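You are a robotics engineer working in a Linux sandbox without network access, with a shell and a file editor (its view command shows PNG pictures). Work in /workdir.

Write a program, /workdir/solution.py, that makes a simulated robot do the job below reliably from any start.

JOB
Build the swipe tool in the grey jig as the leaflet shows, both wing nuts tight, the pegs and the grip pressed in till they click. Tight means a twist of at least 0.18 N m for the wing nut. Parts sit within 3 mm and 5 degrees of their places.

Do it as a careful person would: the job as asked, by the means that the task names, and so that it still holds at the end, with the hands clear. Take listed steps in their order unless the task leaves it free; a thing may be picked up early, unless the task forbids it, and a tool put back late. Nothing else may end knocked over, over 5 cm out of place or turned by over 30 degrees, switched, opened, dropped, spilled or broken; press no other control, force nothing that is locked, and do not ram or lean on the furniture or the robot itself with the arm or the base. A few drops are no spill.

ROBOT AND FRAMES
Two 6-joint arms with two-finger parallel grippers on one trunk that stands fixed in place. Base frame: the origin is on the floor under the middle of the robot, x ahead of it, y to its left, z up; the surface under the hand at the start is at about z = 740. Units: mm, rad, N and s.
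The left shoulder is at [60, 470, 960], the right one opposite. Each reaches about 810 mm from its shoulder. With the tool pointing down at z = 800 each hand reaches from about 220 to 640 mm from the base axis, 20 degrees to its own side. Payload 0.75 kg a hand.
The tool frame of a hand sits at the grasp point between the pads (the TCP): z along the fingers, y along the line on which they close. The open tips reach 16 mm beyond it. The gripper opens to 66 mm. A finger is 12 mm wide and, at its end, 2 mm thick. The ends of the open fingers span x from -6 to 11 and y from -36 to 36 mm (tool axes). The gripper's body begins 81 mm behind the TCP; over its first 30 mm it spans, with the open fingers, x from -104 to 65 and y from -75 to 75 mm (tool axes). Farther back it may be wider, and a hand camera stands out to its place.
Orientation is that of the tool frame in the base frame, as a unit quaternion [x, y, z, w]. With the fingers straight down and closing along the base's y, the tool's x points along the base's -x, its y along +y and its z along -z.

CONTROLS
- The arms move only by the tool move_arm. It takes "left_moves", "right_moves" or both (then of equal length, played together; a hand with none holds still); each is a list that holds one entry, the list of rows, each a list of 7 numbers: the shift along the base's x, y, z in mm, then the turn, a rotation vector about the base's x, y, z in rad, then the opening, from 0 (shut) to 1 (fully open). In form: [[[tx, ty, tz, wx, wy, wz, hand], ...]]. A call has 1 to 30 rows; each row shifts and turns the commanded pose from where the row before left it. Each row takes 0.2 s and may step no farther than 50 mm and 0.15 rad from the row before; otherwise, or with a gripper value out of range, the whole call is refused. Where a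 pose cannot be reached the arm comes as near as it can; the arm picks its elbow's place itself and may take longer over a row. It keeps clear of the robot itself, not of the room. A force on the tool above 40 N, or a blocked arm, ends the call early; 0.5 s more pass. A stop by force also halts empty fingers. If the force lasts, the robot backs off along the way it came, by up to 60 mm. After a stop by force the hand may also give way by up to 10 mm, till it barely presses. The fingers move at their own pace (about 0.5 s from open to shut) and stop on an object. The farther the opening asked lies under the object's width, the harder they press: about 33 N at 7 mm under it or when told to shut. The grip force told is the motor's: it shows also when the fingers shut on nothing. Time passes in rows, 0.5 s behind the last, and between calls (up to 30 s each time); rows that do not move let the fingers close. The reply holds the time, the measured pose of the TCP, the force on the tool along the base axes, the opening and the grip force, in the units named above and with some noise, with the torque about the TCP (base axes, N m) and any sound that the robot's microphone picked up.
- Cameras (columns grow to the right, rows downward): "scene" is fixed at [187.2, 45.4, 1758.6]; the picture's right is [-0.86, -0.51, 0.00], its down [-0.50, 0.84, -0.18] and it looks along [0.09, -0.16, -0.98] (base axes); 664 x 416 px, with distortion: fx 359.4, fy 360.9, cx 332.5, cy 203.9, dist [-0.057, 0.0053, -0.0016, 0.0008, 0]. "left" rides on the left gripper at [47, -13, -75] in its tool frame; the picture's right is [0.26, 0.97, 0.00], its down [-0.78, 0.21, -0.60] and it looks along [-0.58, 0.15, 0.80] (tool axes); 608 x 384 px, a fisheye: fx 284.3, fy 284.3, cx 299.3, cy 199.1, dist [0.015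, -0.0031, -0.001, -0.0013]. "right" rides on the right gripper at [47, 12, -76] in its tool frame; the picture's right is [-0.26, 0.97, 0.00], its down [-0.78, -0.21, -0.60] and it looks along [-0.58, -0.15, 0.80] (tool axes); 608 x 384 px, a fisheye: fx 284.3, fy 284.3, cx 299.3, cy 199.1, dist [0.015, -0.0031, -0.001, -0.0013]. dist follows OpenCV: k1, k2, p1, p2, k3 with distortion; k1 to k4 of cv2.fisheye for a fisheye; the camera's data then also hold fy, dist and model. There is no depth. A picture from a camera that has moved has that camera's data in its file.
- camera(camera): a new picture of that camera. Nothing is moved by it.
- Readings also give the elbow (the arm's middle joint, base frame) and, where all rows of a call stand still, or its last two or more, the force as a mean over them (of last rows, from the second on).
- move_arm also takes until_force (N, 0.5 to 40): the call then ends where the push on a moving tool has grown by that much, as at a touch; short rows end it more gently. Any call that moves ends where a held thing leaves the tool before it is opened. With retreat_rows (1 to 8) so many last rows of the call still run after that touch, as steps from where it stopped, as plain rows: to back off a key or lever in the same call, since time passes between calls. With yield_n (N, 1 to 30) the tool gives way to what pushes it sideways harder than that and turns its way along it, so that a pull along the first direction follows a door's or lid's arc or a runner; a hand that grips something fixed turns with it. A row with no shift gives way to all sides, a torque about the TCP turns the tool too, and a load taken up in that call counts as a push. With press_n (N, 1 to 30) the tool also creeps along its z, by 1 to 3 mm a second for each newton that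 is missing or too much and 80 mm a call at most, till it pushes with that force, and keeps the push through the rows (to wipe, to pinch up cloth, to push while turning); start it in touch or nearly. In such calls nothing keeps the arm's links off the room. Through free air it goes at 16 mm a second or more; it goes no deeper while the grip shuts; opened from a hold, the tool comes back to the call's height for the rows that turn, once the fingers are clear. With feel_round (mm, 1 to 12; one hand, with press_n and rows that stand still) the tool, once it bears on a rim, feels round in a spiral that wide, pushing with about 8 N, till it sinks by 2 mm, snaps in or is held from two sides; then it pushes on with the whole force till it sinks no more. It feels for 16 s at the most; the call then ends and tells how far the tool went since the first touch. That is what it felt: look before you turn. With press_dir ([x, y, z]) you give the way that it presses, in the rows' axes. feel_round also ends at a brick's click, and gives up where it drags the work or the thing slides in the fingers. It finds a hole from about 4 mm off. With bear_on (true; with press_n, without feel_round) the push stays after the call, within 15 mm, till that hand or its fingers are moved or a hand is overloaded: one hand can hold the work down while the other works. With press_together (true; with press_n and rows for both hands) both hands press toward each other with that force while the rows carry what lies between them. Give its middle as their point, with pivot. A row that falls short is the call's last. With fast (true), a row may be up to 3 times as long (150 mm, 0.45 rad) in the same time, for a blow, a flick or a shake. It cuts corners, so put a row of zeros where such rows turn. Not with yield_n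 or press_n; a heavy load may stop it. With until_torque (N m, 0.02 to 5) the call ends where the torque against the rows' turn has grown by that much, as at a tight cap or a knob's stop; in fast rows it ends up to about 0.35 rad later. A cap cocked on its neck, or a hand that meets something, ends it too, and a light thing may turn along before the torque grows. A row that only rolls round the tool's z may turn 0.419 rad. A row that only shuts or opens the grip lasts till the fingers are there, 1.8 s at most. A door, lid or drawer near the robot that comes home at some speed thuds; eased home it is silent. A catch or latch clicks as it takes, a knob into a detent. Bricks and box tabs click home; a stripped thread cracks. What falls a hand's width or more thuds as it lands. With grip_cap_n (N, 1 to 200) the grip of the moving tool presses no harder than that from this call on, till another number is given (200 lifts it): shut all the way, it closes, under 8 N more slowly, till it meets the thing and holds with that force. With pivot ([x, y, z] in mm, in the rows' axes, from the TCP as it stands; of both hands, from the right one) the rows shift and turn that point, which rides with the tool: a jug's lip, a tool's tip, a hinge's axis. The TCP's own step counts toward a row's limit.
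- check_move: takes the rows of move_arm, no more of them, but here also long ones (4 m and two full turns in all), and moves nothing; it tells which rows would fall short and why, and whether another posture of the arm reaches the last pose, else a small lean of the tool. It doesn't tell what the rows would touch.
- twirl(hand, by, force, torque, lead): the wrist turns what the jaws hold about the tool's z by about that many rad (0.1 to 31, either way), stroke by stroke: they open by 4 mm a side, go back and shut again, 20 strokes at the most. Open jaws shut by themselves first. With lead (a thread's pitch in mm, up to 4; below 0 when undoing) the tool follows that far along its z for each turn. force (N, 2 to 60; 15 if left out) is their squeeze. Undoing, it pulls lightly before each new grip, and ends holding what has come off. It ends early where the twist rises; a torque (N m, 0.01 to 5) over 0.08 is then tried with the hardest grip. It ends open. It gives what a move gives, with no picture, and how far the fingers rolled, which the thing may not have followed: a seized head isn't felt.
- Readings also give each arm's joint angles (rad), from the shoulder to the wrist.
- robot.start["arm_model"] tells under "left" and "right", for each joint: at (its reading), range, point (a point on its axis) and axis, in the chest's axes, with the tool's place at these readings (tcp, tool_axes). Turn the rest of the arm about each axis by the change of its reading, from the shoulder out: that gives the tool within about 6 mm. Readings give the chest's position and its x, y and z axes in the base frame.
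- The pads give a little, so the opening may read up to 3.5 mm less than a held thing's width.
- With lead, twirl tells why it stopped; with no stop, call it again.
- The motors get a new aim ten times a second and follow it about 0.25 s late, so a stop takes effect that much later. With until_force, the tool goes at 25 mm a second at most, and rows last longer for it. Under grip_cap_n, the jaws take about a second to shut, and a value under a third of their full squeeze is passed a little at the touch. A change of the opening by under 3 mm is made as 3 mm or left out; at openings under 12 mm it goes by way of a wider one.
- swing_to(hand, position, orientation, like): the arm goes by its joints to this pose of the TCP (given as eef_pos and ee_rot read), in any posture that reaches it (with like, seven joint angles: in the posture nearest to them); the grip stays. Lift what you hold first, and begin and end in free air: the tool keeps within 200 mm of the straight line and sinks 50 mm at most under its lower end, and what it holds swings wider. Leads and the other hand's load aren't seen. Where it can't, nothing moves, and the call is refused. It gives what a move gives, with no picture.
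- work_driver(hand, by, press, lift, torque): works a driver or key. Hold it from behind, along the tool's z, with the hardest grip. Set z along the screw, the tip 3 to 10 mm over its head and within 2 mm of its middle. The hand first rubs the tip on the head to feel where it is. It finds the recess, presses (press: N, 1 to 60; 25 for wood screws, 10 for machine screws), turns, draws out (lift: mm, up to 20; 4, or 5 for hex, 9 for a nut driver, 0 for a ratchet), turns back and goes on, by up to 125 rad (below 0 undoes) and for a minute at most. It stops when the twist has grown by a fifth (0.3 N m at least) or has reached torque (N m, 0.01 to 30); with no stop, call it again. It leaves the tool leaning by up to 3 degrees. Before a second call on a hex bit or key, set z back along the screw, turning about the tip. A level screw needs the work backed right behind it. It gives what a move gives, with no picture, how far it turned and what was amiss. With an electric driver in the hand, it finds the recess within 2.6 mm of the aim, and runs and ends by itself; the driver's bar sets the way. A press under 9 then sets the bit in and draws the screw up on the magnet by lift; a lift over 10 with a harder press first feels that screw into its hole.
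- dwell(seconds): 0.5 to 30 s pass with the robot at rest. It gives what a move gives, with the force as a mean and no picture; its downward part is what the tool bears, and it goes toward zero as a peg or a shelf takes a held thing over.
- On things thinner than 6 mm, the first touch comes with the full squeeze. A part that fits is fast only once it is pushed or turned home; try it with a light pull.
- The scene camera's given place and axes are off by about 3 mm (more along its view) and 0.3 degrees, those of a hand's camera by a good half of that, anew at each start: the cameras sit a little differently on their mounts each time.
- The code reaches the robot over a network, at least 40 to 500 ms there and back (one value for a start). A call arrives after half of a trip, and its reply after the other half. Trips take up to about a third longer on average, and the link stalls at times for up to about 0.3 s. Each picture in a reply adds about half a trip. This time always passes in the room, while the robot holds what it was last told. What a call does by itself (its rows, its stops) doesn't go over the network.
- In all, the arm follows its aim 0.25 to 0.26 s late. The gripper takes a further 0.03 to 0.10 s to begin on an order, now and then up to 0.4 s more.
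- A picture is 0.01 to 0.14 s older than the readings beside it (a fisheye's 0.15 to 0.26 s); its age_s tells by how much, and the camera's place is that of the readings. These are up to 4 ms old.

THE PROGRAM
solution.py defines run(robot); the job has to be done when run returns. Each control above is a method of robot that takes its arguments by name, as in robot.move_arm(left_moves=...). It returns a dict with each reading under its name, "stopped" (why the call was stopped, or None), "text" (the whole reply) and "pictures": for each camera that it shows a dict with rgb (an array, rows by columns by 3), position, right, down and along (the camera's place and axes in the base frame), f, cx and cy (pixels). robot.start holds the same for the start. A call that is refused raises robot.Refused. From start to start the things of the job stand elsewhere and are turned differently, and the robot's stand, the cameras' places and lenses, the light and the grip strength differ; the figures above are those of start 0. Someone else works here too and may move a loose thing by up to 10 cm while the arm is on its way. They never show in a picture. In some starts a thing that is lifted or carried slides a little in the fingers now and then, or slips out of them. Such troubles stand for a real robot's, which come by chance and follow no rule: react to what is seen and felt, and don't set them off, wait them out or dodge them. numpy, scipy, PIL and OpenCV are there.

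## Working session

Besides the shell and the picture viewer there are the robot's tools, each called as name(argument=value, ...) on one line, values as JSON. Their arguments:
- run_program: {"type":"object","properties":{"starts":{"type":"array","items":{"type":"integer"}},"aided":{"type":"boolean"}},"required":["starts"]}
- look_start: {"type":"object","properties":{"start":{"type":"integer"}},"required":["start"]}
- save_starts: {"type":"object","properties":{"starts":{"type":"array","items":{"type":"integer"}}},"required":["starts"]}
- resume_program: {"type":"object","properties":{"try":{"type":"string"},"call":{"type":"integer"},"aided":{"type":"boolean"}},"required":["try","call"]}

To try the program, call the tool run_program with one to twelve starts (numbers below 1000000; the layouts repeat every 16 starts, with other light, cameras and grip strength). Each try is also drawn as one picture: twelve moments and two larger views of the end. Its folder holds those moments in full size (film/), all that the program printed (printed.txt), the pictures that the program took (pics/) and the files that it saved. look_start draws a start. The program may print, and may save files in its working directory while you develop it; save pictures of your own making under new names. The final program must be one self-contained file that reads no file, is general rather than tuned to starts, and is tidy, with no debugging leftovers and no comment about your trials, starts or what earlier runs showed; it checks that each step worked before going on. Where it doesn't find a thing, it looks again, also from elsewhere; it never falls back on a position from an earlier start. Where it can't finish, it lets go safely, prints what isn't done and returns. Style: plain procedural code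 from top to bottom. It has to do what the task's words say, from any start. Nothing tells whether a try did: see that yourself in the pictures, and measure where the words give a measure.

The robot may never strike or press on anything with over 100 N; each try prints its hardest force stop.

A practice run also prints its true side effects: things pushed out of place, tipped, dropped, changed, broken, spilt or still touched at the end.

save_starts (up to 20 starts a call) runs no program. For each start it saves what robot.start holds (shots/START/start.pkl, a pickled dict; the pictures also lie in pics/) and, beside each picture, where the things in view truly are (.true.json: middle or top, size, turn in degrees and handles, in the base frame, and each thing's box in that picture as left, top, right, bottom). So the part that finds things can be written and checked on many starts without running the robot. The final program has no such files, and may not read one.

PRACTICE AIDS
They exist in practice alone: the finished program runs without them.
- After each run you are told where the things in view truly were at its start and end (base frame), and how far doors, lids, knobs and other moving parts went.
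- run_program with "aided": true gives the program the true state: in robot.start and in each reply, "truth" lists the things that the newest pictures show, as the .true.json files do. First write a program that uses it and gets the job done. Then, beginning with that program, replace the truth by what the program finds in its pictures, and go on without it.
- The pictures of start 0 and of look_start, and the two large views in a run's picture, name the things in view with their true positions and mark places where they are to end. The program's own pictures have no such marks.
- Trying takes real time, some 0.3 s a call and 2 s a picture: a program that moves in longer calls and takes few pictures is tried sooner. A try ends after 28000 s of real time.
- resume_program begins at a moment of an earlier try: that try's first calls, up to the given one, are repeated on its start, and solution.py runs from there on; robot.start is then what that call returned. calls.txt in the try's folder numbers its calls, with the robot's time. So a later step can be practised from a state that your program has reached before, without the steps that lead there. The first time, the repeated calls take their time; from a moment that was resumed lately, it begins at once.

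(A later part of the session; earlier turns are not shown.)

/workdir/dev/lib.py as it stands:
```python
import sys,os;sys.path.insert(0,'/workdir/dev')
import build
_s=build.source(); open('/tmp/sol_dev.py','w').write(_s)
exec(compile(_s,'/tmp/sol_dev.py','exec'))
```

```bash
cd /workdir/runs; grep -v '^         ~\|checkpoint\|push ' 036_start74/debug.txt | cut -c1-200 | head -60; cat /workdir/dev/dbg.py | head -150
```

```text
#91 v42 locate sheet l [-97 282 -0] n 3 belief 2.26 (0.33 7.2 0.80) moved [-0 -0 1] tilt 0 true[1 -1 -0] tilt 0
#97 v45 locate rubber strip l [-83 223 0] n 3 belief 2.79 (0.35 7.4 0.89) moved [0 0 0] tilt 0 true[0 -1 -1] tilt 0
#103 v48 locate clamp bar l [-70 172 2] n 3 belief 2.52 (0.32 7.9 0.84) moved [0 0 -0] tilt 1 true[-1 0 0] tilt 0
#110 v51 locate grip r [-213 -177 -10] n 3 belief 2.85 (0.34 6.8 0.99) moved [-0 1 3] tilt 1 true[0 0 0] tilt 0
#116 v54 locate wing nut r [-56 -299 -14] n 3 belief 1.66 (0.20 3.9 0.71) moved [-0 -0 -0] tilt 93 true[0 -1 0] tilt 90
#122 v57 locate wing nut r [-121 -144 -12] n 3 belief 2.16 (0.26 4.9 0.81) moved [-0 0 0] tilt 79 true[-0 0 0] tilt 79
#128 v60 locate peg r [-18 -122 -15] n 3 belief 1.87 (0.22 3.7 0.82) moved [-1 -0 1] tilt 91 true[-0 -0 0] tilt 90
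#135 v63 locate peg l [-123 162 6] n 3 belief 0.38 (0.13 1.7 0.33) moved [-5 -1 -5] tilt 95 true[107 -285 -15] tilt 90
#142 v66 locate peg r [58 -87 -15] n 3 belief 1.79 (0.24 3.4 0.88) moved [0 -0 1] tilt 90 true[-1 -0 0] tilt 90
#148 v69 locate peg r [58 -87 -14] n 3 belief 1.64 (0.22 3.1 0.87) moved [-0 -0 0] tilt 90 true[-1 -0 0] tilt 90
#148 v69 plan r cost 2.6  lean 25>25 at [0 0 14] final
#154 v70   hover share 0.88 match 0.28  [-0.1 -0.2 -0.2 -0.0 0.0 -0.7] true[-1 0 0] tilt 90
   at grasp [-0.73 -1.3   0.58 -0.1   0.06 -0.04]
   width 12.3 of 14
#159 v71   hand 0.93 0.30 2.3  [0.8 -0.0 0.3 -0.0 -0.1 0.1]  true[0 0 1] tilt 90
     felt [0.3 1.4 -0.0 -0.0 0.0]
   put [ 1.94  0.48  0.08  0.43 -0.36 -0.23]
#178 v74 locate sheet l [-97 282 0] n 3 belief 2.94 (0.37 7.9 0.91) moved [0 -0 -0] tilt 1 true[0 -1 -0] tilt 0
#178 v74 == sheet [-97 281 0] loose  
#178 v74 plan l cost 2.9  lean 40>40 at [16 13 2] final
#183 v75   hover share 0.96 match 0.32  [-0.2 -0.3 0.1 -0.5 -0.3 0.2] true[0 -0 0] tilt 0
   at grasp [-1.53 -0.42 -1.69  0.23  0.5  -0.13]
   width 55.4 of 56.0
#188 v76   hand 0.88 0.31 3.7  [0.1 -0.0 0.9 -0.0 -2.3 0.1] cal true[-0 -0 -1] tilt 2
#192 v77   hand 0.92 0.31 3.8  [-1.2 0.1 2.1 0.2 -6.1 0.4] cal true[-0 1 -0] tilt 3
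#194 v78   hand 0.92 0.33 4.0  [-1.3 0.1 2.1 0.1 -6.2 0.3] cal true[-1 0 -1] tilt 0
#204 v78   over (0, 0) err 0.3 [-0.1 -0.3 27.0] tilt 0.1 yaw 0.1 F [-15 9 5] true[-0 0 1] tilt 1
     felt [-0.2 1.7 -0.1 2.9 -0.2 0.1 -0.0]
#212 v79   hand 0.93 0.31 3.7  [-0.8 0.2 1.8 -0.1 -5.8 0.2] cal true[-1 0 0] tilt 1
#212 v79   over down err 0.0 [0.4 -1.2 23.6] tilt 0.7 yaw 0.0 F [-10 7 5] true[-1 0 0] tilt 1
#215 v80   hand 0.91 0.33 4.0  [-0.8 0.1 1.6 -0.3 -5.8 0.0] cal true[-1 -0 -1] tilt 2
#219 v81   hand 0.90 0.32 3.9  [-0.4 0.1 1.5 -0.3 -5.4 -0.2] cal true[-1 -0 -0] tilt 1
#222 v81   over (0, 0) err 0.4 [-0.4 0.1 27.0] tilt 0.0 yaw 0.1 F [-15 9 5] true[0 -0 -0] tilt 2
     felt [0.8 -0.0 0.8 1.1 0.9 0.1 -0.0]
#230 v82   hand 0.96 0.31 3.6  [-0.1 0.1 1.2 -0.4 -5.0 -0.3] cal true[0 -0 0] tilt 1
#230 v82   over down err 0.0 [0.7 -1.1 23.7] tilt 0.8 yaw 0.1 F [-2 2 5] true[0 -0 0] tilt 1
#233 v83   hand 0.87 0.32 3.9  [-0.2 0.1 1.1 -0.5 -4.8 -0.3] cal true[-0 -0 1] tilt 2
#237 v84   hand 0.90 0.32 3.9  [0.6 -0.1 1.5 0.0 -5.0 -1.3] cal true[-0 0 -0] tilt 2
#243 v84   over (0.9, 0) err 0.2 [-0.6 -0.6 27.3] tilt 0.1 yaw 0.0 F [-10 6 4] true[-1 -0 -0] tilt 2
     felt [1.2 -0.0 0.1 2.3 -0.0 0.2 0.1]
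#251 v85   hand 0.94 0.31 3.6  [0.9 -0.0 1.4 0.0 -4.7 -1.2] cal true[-1 -0 -1] tilt 1
#251 v85   over down err 0.0 [0.6 -1.6 23.6] tilt 0.6 yaw -0.0 F [-6 4 4] true[-1 -0 -1] tilt 1
#254 v86   hand 0.92 0.31 3.7  [0.6 -0.1 1.3 -0.2 -4.2 -1.3] cal true[-0 0 0] tilt 3
#257 v87   hand 0.88 0.32 3.8  [1.0 -0.1 1.4 0.0 -4.5 -1.3] cal true[-1 -0 -0] tilt 2
#259 v87   over (-0.9, 0) err 0.4 [0.5 0.9 25.6] tilt 0.4 yaw -0.2 F [-19 11 5] true[-1 0 -0] tilt 2
     felt [-0.1 0.3 0.9 0.3 0.2 -0.1]
#266 v88   hand 0.93 0.31 3.6  [1.1 -0.1 1.4 0.0 -3.7 -1.3] cal true[0 0 -0] tilt 2
#266 v88   over down err 0.0 [1.8 -1.1 24.1] tilt 1.3 yaw -0.3 F [1 2 4] true[0 0 -0] tilt 2
#269 v89   hand 0.86 0.30 3.6  [0.9 -0.1 1.3 -0.0 -3.9 -1.3] cal true[-0 -1 0] tilt 3
#273 v90   hand 0.91 0.33 4.0  [0.7 -0.0 1.5 -0.2 -3.2 -0.9] cal true[0 0 -0] tilt 1
#275 v90   over (0, 0.8) err 0.1 [0.6 -0.5 27.1] tilt 0.1 yaw 0.0 F [-19 11 5] true[-1 0 -0] tilt 1
     felt [1.5 -0.0 -0.3 0.4]
#280 v91   hand 0.93 0.32 3.8  [0.7 -0.0 1.6 -0.1 -3.2 -0.8] cal true[-0 0 -0] tilt 1
#280 v91   over down err 0.0 [1.3 -2.3 25.3] tilt 0.5 yaw -0.1 F [-3 2 4] true[-0 0 -0] tilt 1
#283 v92   hand 0.91 0.33 4.0  [0.8 -0.0 1.5 -0.2 -3.2 -0.9] cal true[0 0 0] tilt 2
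#287 v93   hand 0.93 0.33 3.9  [1.0 -0.1 1.4 -0.4 -2.6 -1.2] cal true[0 0 -0] tilt 2
#293 v93   over (0, -0.8) err 0.4 [-0.4 0.2 27.8] tilt 0.2 yaw 0.2 F [-7 5 4] true[-1 -0 0] tilt 2
     felt [1.3 -0.1 1.6 -0.0 0.3 0.7]
#300 v94   hand 0.93 0.31 3.7  [1.4 -0.0 1.1 -0.3 -1.9 -1.2] cal true[-0 0 -1] tilt 2
#300 v94   over down err 0.0 [0.3 -1.6 24.5] tilt 1.4 yaw 0.0 F [8 -4 3] true[-0 0 -1] tilt 2
import pickle, time, json, base64, zlib
np.set_printoptions(precision=2, suppress=True, linewidth=200)
TRACE, VIEWS = [], []
say = print
vars(world).update(jig_found=False, parts=[], furniture=[], views=[], misses=[], blanks=[])
def debug_to_file():
    global print
    f = open('debug.txt', 'w')
    print = lambda *a: say(*a, file=f, flush=True)
def trace(arm, rows, reply):
    TRACE.append(dict(arm=arm.name, rows=rows, command=arm.command.copy(), aim=arm.aim.copy(), way=arm.way.copy(), droop=arm.droop.copy(), play=arm.play.copy(),
                      reading=arm.reading.copy(), tool=tool(arm), reply={k: v for k, v in reply.items() if k != 'pictures'}))
def keep(view):
    d = {k: v for k, v in vars(view).items() if k not in ('arm', 'rgb', 'covers', 'fields')}
    d.update(name=view.arm.name, jpg=cv2.imencode('.png', view.rgb.astype(np.uint8))[1], paddle=paddle_pose(), call=len(TRACE), tag=getattr(world, 'tag', ''))
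    view.index = len(VIEWS)
    VIEWS.append(d)
def dump():
    st = dict(state=world.state, covariance=world.covariance, arms=[{k: v for k, v in vars(a).items() if k != 'held'} for a in world.arms], things=getattr(world, 'things', None), jig=jig_pose())
    pickle.dump(dict(trace=TRACE, views=VIEWS, **st), open('log.pkl', 'wb'))
def load_view(d):
    v = Record(**d); v.rgb = cv2.imdecode(d['jpg'], 1); v.covers = []; v.fields = {}
    if hasattr(v, 'focal'): v.lens = np.r_[v.focal, v.centre, v.lens[:4][::-1]].tolist()
    return v
def canvas(view, s=2):
    return cv2.resize(view.rgb[..., ::-1].clip(0, 255).astype(np.uint8), None, fx=s, fy=s, interpolation=cv2.INTER_CUBIC)
def dots(im, uv, s=2, col=(0, 255, 0), r=10):
    for p in (uv + .5) * s - .5:
        if np.abs(p).max() < 9000: cv2.circle(im, (int(round(p[0] * 16)), int(round(p[1] * 16))), r, col, -1, cv2.LINE_AA, 4)
    return im
def overlay(view, items, s=2, im=None):
    im = canvas(view, s) if im is None else im
    for k, (shape, T) in enumerate(items):
        dots(im, edge_geometry(view, T, visible_edges(view, shape, T))[0], s, [(0, 255, 0), (255, 0, 255), (255, 255, 0), (0, 0, 255)][k % 4])
    return im
def crop(im, view, point, s, half):
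    c = ((pixels(view, np.array(point, float)) + .5) * s).astype(int)
    return cv2.getRectSubPix(im, (2 * half, 2 * half), (float(c[0]) - .5, float(c[1]) - .5))
def tile(ims, cols):
    ims = list(ims)
    while len(ims) % cols: ims.append(ims[0] * 0)
    return np.vstack([np.hstack(ims[k:k + cols]) for k in range(0, len(ims), cols)])
SHAPES = lambda: {'swipe sheet': SHEET, 'rubber strip': RUBBER, 'clamp bar': BAR, 'wing nut': NUT, 'guide peg': PEG, 'teal grip': GRIP}
def truth_map(things, J):
    c = ([t['centre'] for t in things if t['name'] == 'swipe paddle'] + [J[:3, 3] - (67.5, 0, 0)])[0]
    return J @ shift(-(round((c[0] + 67.5 - 445.5) / 50) * 50 + 445.5), -(round((c[1] - 25) / 50) * 50 + 25), -761)
def truth_pose(t, M):
    T, n, tilt = M @ pose(turn(Z, t['yaw']), t['centre']), t['name'], t.get('tilt', 0)
    if n == 'swipe sheet': return T @ spin(Z, 90) @ shift(-16, 0, -1)
    if n == 'rubber strip': return T @ spin(Z, 90) @ shift(0, 0, -1.5)
    if n == 'clamp bar': return T @ spin(Z, 90) @ shift(0, 0, -3)
    if n == 'wing nut': return T @ spin(X, tilt) @ spin(Z, 90) @ shift(0, 0, -9)
    if n == 'guide peg': return T @ spin(Y, tilt) @ shift(0, 0, -8)
    if n == 'teal grip': return T @ spin(Z, 90) @ shift(0, 0, -3)
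    return T
TRUE_NAME = {'sheet': 'swipe sheet', 'rubber strip': 'rubber strip', 'clamp bar': 'clamp bar', 'wing nut': 'wing nut', 'peg': 'guide peg', 'grip': 'teal grip'}
DEG = np.array([1, 1, 1, 57.3, 57.3, 57.3])
def vec(v, n=1): return '[' + ' '.join(f'{x:.{n}f}' for x in v) + ']'
def true_of(part, T=None):
    things = [t for t in getattr(world.robot, 'truth', []) if t['name'] == TRUE_NAME[part.kind.name]]
    if not things: return ''
    if getattr(world, 'things', None) is None: world.things = list(world.robot.seen.values())
    m = apply(where(part) if T is None else T, (0, 0, 8) if part.kind is PEG_KIND else (0, 0, 3) if part.kind is GRIP_KIND else part.kind.middle); M = truth_map(world.things, jig_pose())
    t = min(things, key=lambda t: np.linalg.norm(apply(M, t['centre']) - m))
    return f"true{vec(apply(M, t['centre']) - m, 0)} tilt {t.get('tilt')}"
def stamp(): return f"#{world.robot.calls} v{len(VIEWS) - 1}"
def mark(part, view, T): VIEWS[view.index].setdefault('fits', []).append((TRUE_NAME[part.kind.name], T))
def spot(part): return vec(apply(inv(paddle_pose()), middle(part)), 0)
def report_locate(part, best, views):
    for v in views: mark(part, v, best.pose)
    print(stamp(), 'locate', part.kind.name, part.seen_by.name[0], spot(part), 'n', len(views), f'belief {best.belief:.2f} ({best.match:.2f} {best.merit:.1f} {best.share:.2f}) moved', vec(apply(best.pose, part.kind.middle) - middle(part), 0), f'tilt {angle(plain(part.kind, best.pose)[:3, 2], Z):.0f}', true_of(part, best.pose))
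def report_state(part, seat):
    world.tag = seat.name
    print(stamp(), '==', seat.name, spot(part), 'engaged' if engaged(part, seat) else 'loose', f'h {height(part, seat):.1f}' if engaged(part, seat) else '', 'fast' * bool(part.fast))
def report_plan(part, m):
    lean = lambda T: round(angle((T @ m.grasp)[:3, 2], -Z))
    print(stamp(), 'plan', m.arm.name[0], f'cost {m.cost:.1f}', 'loose' * m.loose, f'lean {lean(part.pose)}>{lean(m.place)}', 'at', vec(apply(m.grasp, PAD), 0), 'final' if m.final else 'stage ' + vec(apply(inv(paddle_pose()) @ m.place, part.kind.middle), 0))
def report_hover(part, view, f):
    mark(part, view, f.pose)
    print(stamp(), f'  hover share {f.share:.2f} match {f.match:.2f}', 'MOVED' * bool(f.shifted), vec(gap(f.pose, part.pose) * DEG), true_of(part, f.pose))
def report_hand(part, view, f):
    mark(part, view, f.pose)
    print(stamp(), f'  hand {f.share:.2f} {f.match:.2f} {f.merit:.1f}', 'SLID' * bool(f.shifted), vec(gap(inv(view.tool) @ f.pose, part.grasped) * DEG), 'cal' * bool(view.calibrated), true_of(part, f.pose))
def report_over(arm, seat, nudge, error):
    part = arm.held; r = inv(paddle_pose()) @ where(part)
    print(stamp(), f'  over {nudge} err {error:.1f}', vec(r[:3, 3] - (*seat.place[:2, 3], 0)), f'tilt {angle(r[:3, 2], Z):.1f} yaw {wrap(bearing(r[:, 0]), 180):.1f} F', vec(world.reply[arm.name + '_wrist_force'], 0), true_of(part))
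def report_push(arm, seat, force, heard):
    r = inv(paddle_pose()) @ where(arm.held)
    print(f'     push {force}', vec(r[:3, 3] - seat.place[:3, 3]), vec(world.reply[arm.name + '_wrist_force'], 0), 'snap' * heard.count('snap'))
def true_paddle():
    for t in getattr(world.robot, 'truth', []):
        if t['name'] == 'swipe paddle': return f"P{t['centre']} {t['yaw']} {t.get('tilt')}"
    return ''
STEER = []
def report_steer(arm, target, roll):
    tq = -np.array(world.reply[arm.name + "_torque"]) @ tool(arm)[:3, 2]
    miss = (apply(tool(arm), FORK_POINT) - target) @ turn(Z, outward(arm, target))
    STEER.append(f'{roll:.0f}:{vec(miss)}{100 * tq:.0f}')
    if tq > 0.17 and 'truth' in world.robot.start and LOOK_LOADED:
        world.robot.camera(camera=arm.name)
        print('       ', f'{tq:.2f}', vec(world.reply[arm.name + '_wrist_force'], 0), vec(miss), arm.width, true_paddle(), [t['yaw'] for t in getattr(world.robot, 'truth', []) if t['name'] == 'wing nut'])
LOOK_LOADED = False
def report_stroke(s, turned, torque, miss):
    worst = np.abs([[float(x) for x in t[t.index('[') + 1:t.index(']')].split()] for t in STEER if not t.startswith('0:')] or [miss]).max(0)
    print(stamp(), f'  stroke {s.arm.name[0]} lean {angle(s.grasp[:3, 2], -Z):.0f} q2 {s.arm.reading[2]:.2f} idle {s.idle:.0f} span {turned:.0f}/{s.span:.0f} down {sum(t.startswith("0:") for t in STEER)} worst', vec(worst), 'tq', ' '.join(t.split(']')[1] for t in STEER if not t.startswith('0:')))
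    print('         ~', ' '.join(STEER)); STEER.clear()
def report_nut(part, view, f, turned, before):
    mark(part, view, f.pose); r = inv(paddle_pose()) @ f.pose
    print(f'      nut match {f.match:.2f} z {r[2, 3]:.1f} turned {turned:.0f}{wrap(before - bearing(r[:, 0]) - turned, 180):+.0f}', 'cal' * bool(view.calibrated), true_of(part, f.pose))
```

```bash
cd /workdir/dev; cat tr.py; cat show.py; python3 tr.py 036_start74 81:0:14 2>&1 | cut -c1-200
```

```text
import sys,glob
exec(open('/workdir/dev/lib.py').read())
L=pickle.load(open(sorted(glob.glob('/workdir/runs/'+sys.argv[1]+'*'),key=len)[0]+'/log.pkl','rb'))
tr=L['trace']
for rng in sys.argv[2:]:
    v,a,b=map(int,rng.split(':')); c=L['views'][v]['call']; P=L['views'][v]['paddle']
    for k in range(c+a,c+b):
        t=tr[k]; r=t['reply']; n=t['arm']
        print(k,len(t['rows']),'pad',vec(apply(inv(P)@t['tool'],PAD)),'q',vec(t['reading'],1),'aim-',vec(1e3*(t['aim']-t['reading']),0),'dr',vec(1e3*t['droop'][:3],0),'pl',vec(1e3*(t['play']*t['way'])[:3],0),'F',vec(r[n+'_wrist_force'],0),r[n+'_width'],(r['stopped'] or '')[:9])
    print()
import sys,glob
exec(open('/workdir/dev/lib.py').read())
L=pickle.load(open(sorted(glob.glob('/workdir/runs/'+sys.argv[1]+'*'),key=len)[0]+'/log.pkl','rb'))
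V=L['views']
if len(sys.argv)==2:
    print(' '.join(f"{k}:{v['name'][0]}/{v['tag']}" for k,v in enumerate(V)));sys.exit()
ks=eval('np.r_['+sys.argv[2]+']'); s=float(sys.argv[3]) if len(sys.argv)>3 else 1; half=int(sys.argv[4]) if len(sys.argv)>4 else 0
world.parts=[];ims=[]
for k in ks:
    v=load_view(V[k]); v.covers=finger_covers(v); fits=V[k].get('fits',[])
    im=overlay(v,[(SHAPES()[n],T) for n,T in fits],s)
    if half:
        p=apply(v.paddle,eval(sys.argv[5])) if len(sys.argv)>5 else apply(fits[0][1],(0,0,6)) if fits else apply(v.paddle,(0,0,15))
        im=crop(im,v,p,s,half)
    cv2.putText(im,f"{k} {v.name[0]} {v.tag}",(4,16),0,.55,(0,255,255),1,cv2.LINE_AA); ims.append(im)
cv2.imwrite('/tmp/m.png',tile(ims,max(1,min(len(ims),1850//ims[0].shape[1]))))
137 8 pad [17.0 14.0 28.9] q [-0.5 1.3 0.6 -0.9 1.0 -1.7] aim- [-0 -8 10 2 6 -0] dr [-2 10 -7] pl [-2 15 -9] F [2 -0 3] 55.4 
138 8 pad [15.2 15.2 25.7] q [-0.5 1.3 0.6 -0.9 1.0 -1.7] aim- [-0 -10 7 -2 3 -2] dr [-2 10 -7] pl [-2 15 -9] F [-18 9 4] 55.4 
139 8 pad [15.7 14.8 27.5] q [-0.5 1.3 0.6 -0.9 1.0 -1.7] aim- [0 -6 4 -0 7 -0] dr [-2 10 -7] pl [-2 15 -9] F [-15 9 5] 55.4 
140 2 pad [16.1 14.7 26.7] q [-0.5 1.3 0.6 -0.9 1.0 -1.7] aim- [-0 -11 10 1 4 0] dr [-2 10 -7] pl [-2 15 -9] F [-14 8 5] 55.4 
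141 2 pad [16.2 14.6 26.7] q [-0.5 1.3 0.6 -0.9 1.0 -1.7] aim- [-0 -11 8 3 6 -2] dr [-2 10 -7] pl [-2 15 -9] F [-13 7 4] 55.4 
142 2 pad [16.2 14.6 25.9] q [-0.5 1.3 0.6 -0.9 1.0 -1.7] aim- [0 -11 5 3 10 -3] dr [-2 10 -7] pl [-2 15 -9] F [-13 8 5] 55.4 
143 2 pad [16.7 13.8 24.8] q [-0.5 1.3 0.6 -0.9 1.0 -1.7] aim- [1 -15 10 6 12 -8] dr [-2 10 -7] pl [-2 15 -9] F [-13 8 4] 55.4 
144 2 pad [16.3 14.1 23.9] q [-0.5 1.3 0.6 -0.9 1.0 -1.7] aim- [1 -16 9 5 12 -8] dr [-2 10 -7] pl [-2 15 -9] F [-12 7 6] 55.4 
145 2 pad [16.4 13.9 23.8] q [-0.5 1.3 0.6 -0.9 1.0 -1.7] aim- [0 -17 9 9 12 -11] dr [-2 10 -7] pl [-2 15 -9] F [-14 7 5] 55.4 
146 2 pad [16.7 13.7 23.9] q [-0.5 1.3 0.6 -0.9 1.0 -1.7] aim- [1 -16 7 11 16 -17] dr [-2 10 -7] pl [-2 15 -9] F [-2 2 5] 55.4 
147 3 pad [15.6 15.7 35.2] q [-0.5 1.3 0.6 -0.9 1.0 -1.7] aim- [-1 -12 -2 -2 3 3] dr [-2 10 -7] pl [0 -15 9] F [22 -12 -9] 55.4 
148 2 pad [16.1 14.9 40.4] q [-0.5 1.3 0.6 -0.8 1.0 -1.7] aim- [0 -11 11 -5 -3 4] dr [-2 10 -7] pl [-2 -15 -9] F [-2 1 -6] 55.4 
149 8 pad [17.0 14.7 26.4] q [-0.5 1.3 0.6 -0.8 1.0 -1.7] aim- [-0 -13 13 -4 -0 8] dr [-2 10 -3] pl [-2 15 -8] F [-7 5 3] 55.4 
150 8 pad [15.0 15.3 29.8] q [-0.5 1.3 0.6 -0.9 1.0 -1.7] aim- [-0 -10 6 -4 -1 7] dr [-2 10 -3] pl [-2 15 -8] F [-17 10 5] 55.4 
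```

```bash
cd /workdir/dev; python3 show.py 036_start74 "81,82,90,91" 2
```

```text
(no output)
```

View /tmp/m.png

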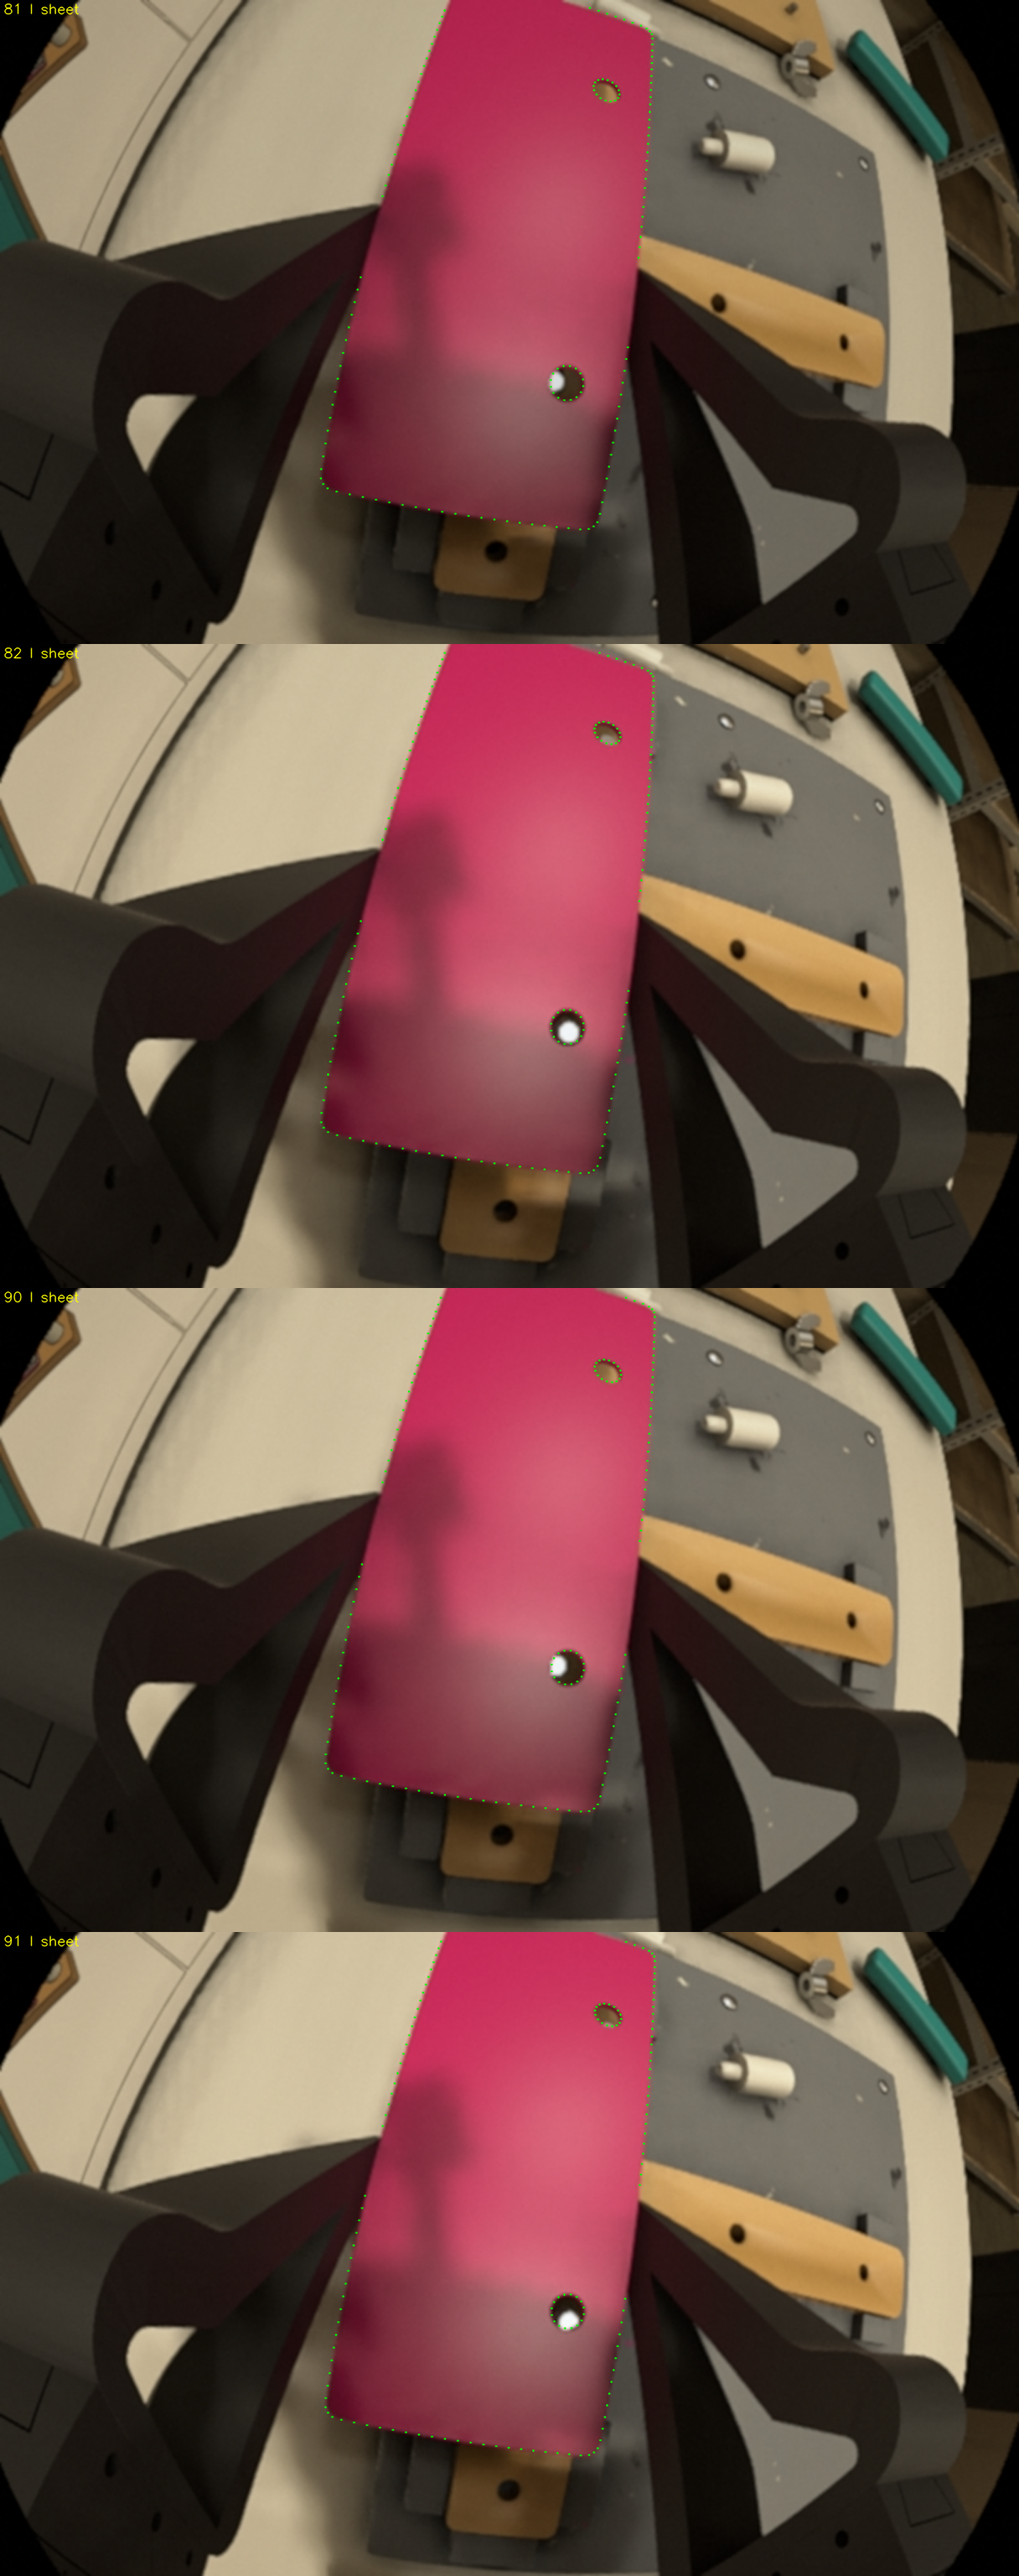

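```bash
cd /workdir/runs; grep -v '^         ~\|checkpoint\|push \|locate\|at grasp\|  hand \|hover\|nut match' 036_start88/debug.txt | cut -c1-170 | tail -n +1 | awk 'NR>0' | head -150
```

```text
#141 v66 == sheet [-163 266 0] loose  
#141 v66 plan l cost 4.3  lean 25>25 at [16 -0 1] stage [-90 0 1]
   width 55.4 of 56.0
     felt [0.2 -0.0 -0.0 0.1]
   put [ 1.39  0.02  4.36 -0.28 -0.19  0.12]
#168 v71 == sheet [-86 -1 1] loose  
#168 v71 plan r cost 1.0  lean 15>15 at [16 0 1] final
   width 55.4 of 56.0
#186 v75   over (0, 0) err 0.3 [-0.3 -0.1 27.7] tilt 0.1 yaw -0.0 F [3 3 4] true[-0 0 -5] tilt 1
#195 v76   over down err 0.0 [-0.5 -1.2 12.9] tilt 1.1 yaw -0.4 F [-2 -1 4] true[-1 0 0] tilt 1
#196 v76   over release err 0.0 [-0.6 -1.0 6.0] tilt 1.0 yaw -0.4 F [-5 -3 4] true[-1 0 0] tilt 1
#204 v79 == sheet [16 -1 1] engaged h 5.4 
#211 v82 == rubber strip [-158 206 0] loose  
#211 v82 plan l cost 2.8  lean 45>45 at [0 13 2] final
   width 19.3 of 20.0
#228 v86   over (0, 0) err 0.2 [-0.0 -0.1 26.5] tilt 0.1 yaw 0.1 F [-16 14 4] true[-0 -1 -1] tilt 1
     felt [0.5 0.9 -0.4 0.1]
#233 v87   over down err 0.0 [1.3 -0.9 25.6] tilt 0.4 yaw 0.0 F [3 -2 3] true[-0 -1 -1] tilt 2
#239 v89   over (0, 0) err 0.3 [0.2 0.1 27.6] tilt 0.4 yaw -0.1 F [-6 5 4] true[-0 -0 -1] tilt 2
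#248 v90   over down err 0.0 [-0.2 -0.5 19.7] tilt 0.6 yaw -0.1 F [-10 9 5] true[-1 0 -1] tilt 2
#249 v90   over release err 0.0 [-0.5 -0.1 9.8] tilt 0.8 yaw -0.0 F [-10 9 6] true[-1 0 -1] tilt 2
#259 v93 == rubber strip [-1 0 4] engaged h 2.5 
#267 v96 == clamp bar [-154 153 2] loose  
#274 v99 plan r cost 1.2  lean 25>25 at [-0 -1 1] final
   width 20.9 of 22.0
#295 v103   over (0, 0) err 0.3 [0.2 -0.2 28.0] tilt 0.2 yaw 0.2 F [3 2 4] true[-0 -0 0] tilt 0
#305 v104   over down err 0.0 [-0.5 -0.7 18.8] tilt 0.4 yaw 0.0 F [1 1 5] true[-1 -0 0] tilt 0
#306 v104   over release err 0.0 [-0.4 -1.0 12.3] tilt 0.5 yaw 0.2 F [2 1 3] true[-1 -0 1] tilt 0
#315 v107 == clamp bar [-0 -1 8] engaged h 5.0 
#321 v110 == first wing nut [57 -197 -15] loose  
#321 v110 plan r cost 9.2 loose lean 0>58 at [-2 -0 16] stage [-99 -62 2]
   width 30.6 of 32.0
     felt [0.1 -0.0 0.1 0.1]
   put [ 1.86 -0.15 -0.2  -0.05  0.01 -0.41]
#346 v114 == first wing nut [-108 -53 -0] loose  
#346 v114 plan r cost 0.4  lean 14>15 at [0 0 13] final
   width 30.6 of 32
#373 v118   over (0, 0) err 0.6 [-0.5 -0.2 27.4] tilt 0.1 yaw 39.8 F [2 3 5] true[-0 -0 1] tilt 0
#381 v119   over down err 0.0 [-0.4 -0.5 19.5] tilt 1.5 yaw 40.3 F [-2 -1 4] true[-0 0 -0] tilt 3
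#382 v119   over release err 0.0 [-0.2 -0.5 17.5] tilt 1.6 yaw 40.4 F [0 1 4] true[-1 0 -0] tilt 0
#391 v122 == first wing nut [0 -36 26] engaged h 16.7 
#409 v122   stroke r lean 0 q2 0.68 idle 40 span 250/250 down 2 worst [2.6 2.4 2.4] tq -2 0 9 7 9 6 4 4 6 1 7 0 4
#432 v123   stroke r lean 0 q2 0.67 idle 40 span 220/220 down 3 worst [1.3 1.4 2.4] tq 2 -1 7 -1 -1 4 9 7 2 6 5
#456 v124   stroke r lean 0 q2 0.68 idle 39 span 220/220 down 4 worst [2.0 2.1 2.3] tq -0 4 6 6 1 6 8 3 5 5 -1
#480 v125   stroke r lean 0 q2 0.68 idle 43 span 220/220 down 4 worst [1.6 2.3 4.6] tq 1 2 2 3 7 0 3 5 -3 -0 9
#503 v126   stroke r lean 0 q2 0.67 idle 40 span 225/225 down 2 worst [1.0 0.6 2.1] tq 5 5 3 8 7 4 2 4 5 10 7 3
#526 v127   stroke r lean 0 q2 0.69 idle 39 span 220/220 down 3 worst [1.7 2.3 4.2] tq 1 6 7 7 7 3 7 3 -3 7 1
#550 v128   stroke r lean 0 q2 0.68 idle 39 span 220/220 down 4 worst [1.0 0.7 1.9] tq 1 -1 10 8 6 7 5 7 8 3 -0
#573 v129   stroke r lean 0 q2 0.68 idle 43 span 225/225 down 2 worst [1.9 0.8 2.4] tq 1 0 4 1 9 6 3 6 5 5 4 5
#596 v130   stroke r lean 0 q2 0.68 idle 43 span 225/225 down 2 worst [2.2 1.0 2.2] tq 4 0 6 13 0 8 1 -4 2 7 8 4
#618 v131   stroke r lean 0 q2 0.67 idle 39 span 215/215 down 2 worst [1.2 1.5 2.3] tq 3 5 2 3 1 7 1 7 2 4 11
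#642 v132   stroke r lean 0 q2 0.68 idle 43 span 225/225 down 3 worst [1.3 0.6 2.8] tq 4 -3 3 4 7 3 10 1 4 5 7 5
#665 v133   stroke r lean 0 q2 0.68 idle 43 span 224/225 down 2 worst [2.0 1.1 4.2] tq 0 2 2 4 2 10 2 9 8 19 33 40
#677 v137 == first wing nut [-0 -36 20] engaged h 11.2 fast
#683 v140 == second wing nut [-198 -63 -14] loose  
#683 v140 plan r cost 8.3 loose lean 0>56 at [-2 0 9] stage [-70 -62 2]
   width 30.6 of 32.1
     felt [1.0 0.3 0.1 0.1]
   put [ 2.16 -0.65 -0.52  0.13  0.   -0.13]
#709 v144 == second wing nut [-76 -61 -0] loose  
#709 v144 plan r cost 0.6  lean 21>20 at [0 0 13] final
   width 30.6 of 32
#732 v148   over (0, 0) err 0.3 [0.0 -0.2 26.0] tilt 0.0 yaw 50.0 F [2 3 4] true[-1 0 -0] tilt 3
#739 v149   over down err 0.0 [-0.3 -0.6 19.4] tilt 0.3 yaw 49.8 F [-3 -2 4] true[-0 -0 1] tilt 3
#740 v149   over release err 0.0 [-0.3 -0.5 17.4] tilt 0.3 yaw 49.8 F [-3 -1 4] true[-0 -0 1] tilt 3
#750 v152 == second wing nut [-0 36 26] engaged h 17.0 
#768 v152   stroke r lean 12 q2 0.64 idle 40 span 255/255 down 2 worst [1.1 1.4 1.3] tq 0 10 -2 1 -2 1 10 1 1 5 2 11 9
#790 v153   stroke r lean 12 q2 0.64 idle 43 span 200/225 down 3 worst [2.0 5.6 3.6] tq 7 6 2 2 -2 4 7 10 -6 -1
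#816 v154   stroke r lean 12 q2 0.66 idle 43 span 270/270 down 3 worst [2.0 2.2 3.4] tq 1 2 1 1 5 1 5 -0 5 2 3 1 9 -0
#838 v155   stroke r lean 12 q2 0.63 idle 39 span 220/220 down 2 worst [0.8 2.3 0.9] tq -4 3 5 10 8 3 -0 2 1 7 3
#861 v156   stroke r lean 12 q2 0.64 idle 39 span 220/220 down 3 worst [2.2 5.0 3.8] tq -2 14 3 6 3 -0 1 -1 8 6 14
#885 v157   stroke r lean 12 q2 0.63 idle 42 span 225/225 down 3 worst [1.6 2.9 2.8] tq -3 -2 -1 6 -0 -0 3 4 2 6 8 2
#908 v158   stroke r lean 12 q2 0.63 idle 40 span 225/225 down 2 worst [1.0 3.4 1.5] tq 4 1 7 4 4 7 7 2 3 2 4 3
#932 v159   stroke r lean 12 q2 0.63 idle 42 span 220/220 down 4 worst [2.3 5.3 4.1] tq -2 2 2 -2 -4 3 6 6 -0 -3 -3
#958 v160   stroke r lean 12 q2 0.65 idle 39 span 265/265 down 3 worst [3.1 4.6 3.6] tq 2 2 3 4 2 -2 1 6 9 1 -1 -1 5 11
#974 v161   stroke r lean 12 q2 0.65 idle 40 span 80/225 down 3 worst [2.0 0.9 5.5] tq -1 0 -0 3
#1002 v162   stroke r lean 32 q2 1.10 idle 24 span 294/294 down 4 worst [1.8 2.7 3.7] tq -1 5 -7 11 -3 -6 -7 5 -8 -3 10 -10 3 12 9
#1017 v163   stroke r lean 12 q2 0.68 idle 42 span 80/300 down 2 worst [2.0 4.6 4.2] tq 6 5 -5 7
#1043 v164   stroke r lean 12 q2 0.66 idle 43 span 270/270 down 4 worst [1.7 2.9 2.1] tq 3 5 1 5 4 3 8 8 -2 7 -2 2 10 6
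#1058 v165   stroke r lean 12 q2 0.65 idle 43 span 60/225 down 3 worst [1.3 1.9 5.3] tq 6 5 2
#1081 v166   stroke r lean 12 q2 0.60 idle 39 span 204/205 down 4 worst [1.3 2.0 4.3] tq 2 -1 6 2 3 2 1 -0 21 30 42
   restart in drive [-0.8 0.0 1.7 0.4 0.3 -2.4]
#1094 v170 == second wing nut [-0 36 20] engaged h 10.6 fast
#1100 v173 == first peg [30 -319 -14] loose  
#1100 v173 plan r cost 7.3  lean 0>0 at [0 0 14] stage [-69 -62 -2]
   width 12.2 of 14
     felt [1.9 0.5 -0.0 0.0]
   put [-0.04 -0.78 -0.4  -0.2  -0.01  0.12]
#1127 v178 == first peg [-70 -59 -2] loose  
#1127 v178 plan r cost 3.0  lean 30>60 at [0 0 14] final
   width 12.4 of 14
#1148 v182   over (0, 0) err 0.4 [-0.4 0.0 10.3] tilt 0.1 yaw -80.0 F [-7 -2 4] true[-1 -1 1] tilt 1
     felt [0.1 0.1 1.8 0.4 0.1 0.8 0.3 -0.0 0.6]
#1163 v183   over down err 0.0 [0.8 0.8 0.0] tilt 0.3 yaw -80.2 F [-5 -5 10] true[0 -0 -0] tilt 1
#1163 v183   over release err 0.0 [0.8 0.8 0.0] tilt 0.3 yaw -80.2 F [-5 -5 10] true[0 -0 -0] tilt 1
#1172 v186 == first peg [0 -82 11] engaged h -0.2 fast
#1178 v189 == second peg [-185 -259 -14] loose  
#1178 v189 plan r cost 5.3  lean 30>60 at [0 0 14] final
   width 12.2 of 14
#1202 v193   over (0, 0) err 0.5 [0.2 -0.4 9.3] tilt 0.1 yaw -0.3 F [-9 -14 5] true[0 1 1] tilt 4
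     felt [1.4 0.8 0.1 -0.0]
#1212 v194   over down err 0.0 [2.5 1.0 7.1] tilt 2.5 yaw 0.3 F [4 8 2] true[-1 0 1] tilt 4
#1226 v196   over (0, 0) err 0.3 [0.0 0.2 8.9] tilt 0.2 yaw -0.0 F [-8 -14 5] true[-0 -0 0] tilt 1
     felt [0.6 0.3 0.8 0.1 0.2 0.3]
#1239 v197   over down err 0.0 [1.4 0.3 -0.0] tilt 1.1 yaw 0.3 F [-11 -16 11] true[-1 -0 0] tilt 0
#1239 v197   over release err 0.0 [1.4 0.3 -0.0] tilt 1.1 yaw 0.3 F [-11 -16 11] true[-1 -0 0] tilt 0
#1248 v200 == second peg [0 82 11] engaged h -0.5 fast
#1262 v206 == grip [62 64 -8] loose  
#1270 v209 plan l cost 18.0 loose lean 40>50 at [22 2 10] stage [-70 -62 6]
   width 27.8 of 26.3
     felt [-0.0 -0.0 0.1 0.1]
   put [ 3.92 -0.95  6.47 -0.65 -0.72  0.4 ]
#1301 v213 == grip [-59 -71 4] loose  
#1301 v213 plan r cost 14.3 loose lean 0>0 at [0 -3 3] stage [-70 -62 5]
   width 27.4 of 26.2
     felt [0.9 0.2 0.6 0.1]
   put [ 0.91 -0.41 -0.73  0.23 -0.39 -0.12]
#1327 v217 == grip [-69 -63 4] loose  
#1327 v217 plan r cost 5.5  lean 36>0 at [0 0 10] final
   width 24.8 of 26
#1346 v221   over (0, 0) err 0.3 [-0.2 0.2 10.8] tilt 0.2 yaw 0.0 F [2 2 4] true[-0 0 0] tilt 1
#1359 v222   over down err 0.0 [-0.1 0.1 -0.5] tilt 0.6 yaw -0.2 F [-0 0 10] true[-0 0 1] tilt 0
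#1359 v222   over release err 0.0 [-0.1 0.1 -0.5] tilt 0.6 yaw -0.2 F [-0 0 10] true[-0 0 1] tilt 0
#1368 v225 == grip [-90 0 7] engaged h 0.2 fast
```

```bash
cd /workdir/dev; grep -v '^         ~\|checkpoint' /workdir/runs/036_start88/debug.txt | sed -n '/#1239/,/#1301/p' | cut -c1-170; python3 show.py 036_start88 "200,203,209,210,213,225" 1; ls /workdir/runs/036_start88/film
```

```text
#1239 v197   hand 0.91 0.19 0.9  [-0.0 0.0 -0.5 -0.0 0.9 -0.0] cal true[-1 -0 0] tilt 0
#1239 v197   over down err 0.0 [1.4 0.3 -0.0] tilt 1.1 yaw 0.3 F [-11 -16 11] true[-1 -0 0] tilt 0
#1239 v197   over release err 0.0 [1.4 0.3 -0.0] tilt 1.1 yaw 0.3 F [-11 -16 11] true[-1 -0 0] tilt 0
#1248 v200 locate peg l [1 82 11] n 3 belief 2.13 (0.35 4.0 0.95) moved [-1 -1 -0] tilt 1 true[-0 0 0] tilt 0
#1248 v200 == second peg [0 82 11] engaged h -0.5 fast
#1256 v203 locate grip r [63 64 -8] n 3 belief 1.31 (0.26 5.4 0.61) moved [0 0 -0] tilt 36 true[-1 0 0] tilt 34
#1262 v206 locate grip r [63 64 -8] n 6 belief 1.88 (0.26 7.7 0.73) moved [-0 0 -0] tilt 35 true[-1 0 0] tilt 34
#1262 v206 == grip [62 64 -8] loose  
#1270 v209 locate grip l [62 64 -8] n 3 belief 2.49 (0.30 5.6 0.84) moved [-0 -0 -0] tilt 34 true[-1 1 0] tilt 34
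#1270 v209 plan l cost 18.0 loose lean 40>50 at [22 2 10] stage [-70 -62 6]
#1275 v210   hover share 0.98 match 0.31  [-0.0 0.2 0.4 -0.0 -0.3 -0.1] true[-1 0 0] tilt 34
   at grasp [ 0.17 -0.13 -2.59  0.17  0.05  0.1 ]
   width 27.8 of 26.3
     felt [-0.0 -0.0 0.1 0.1]
   put [ 3.92 -0.95  6.47 -0.65 -0.72  0.4 ]
#1301 v213 locate grip r [-66 -63 12] n 3 belief 2.49 (0.30 6.4 0.84) moved [7 -8 -8] tilt 36 true[-1 0 0] tilt 34
00_0s.png
01_52s.png
02_118s.png
03_247s.png
04_411s.png
05_641s.png
06_929s.png
07_1144s.png
08_1409s.png
09_1826s.png
10_2248s.png
11_2672s.png
```

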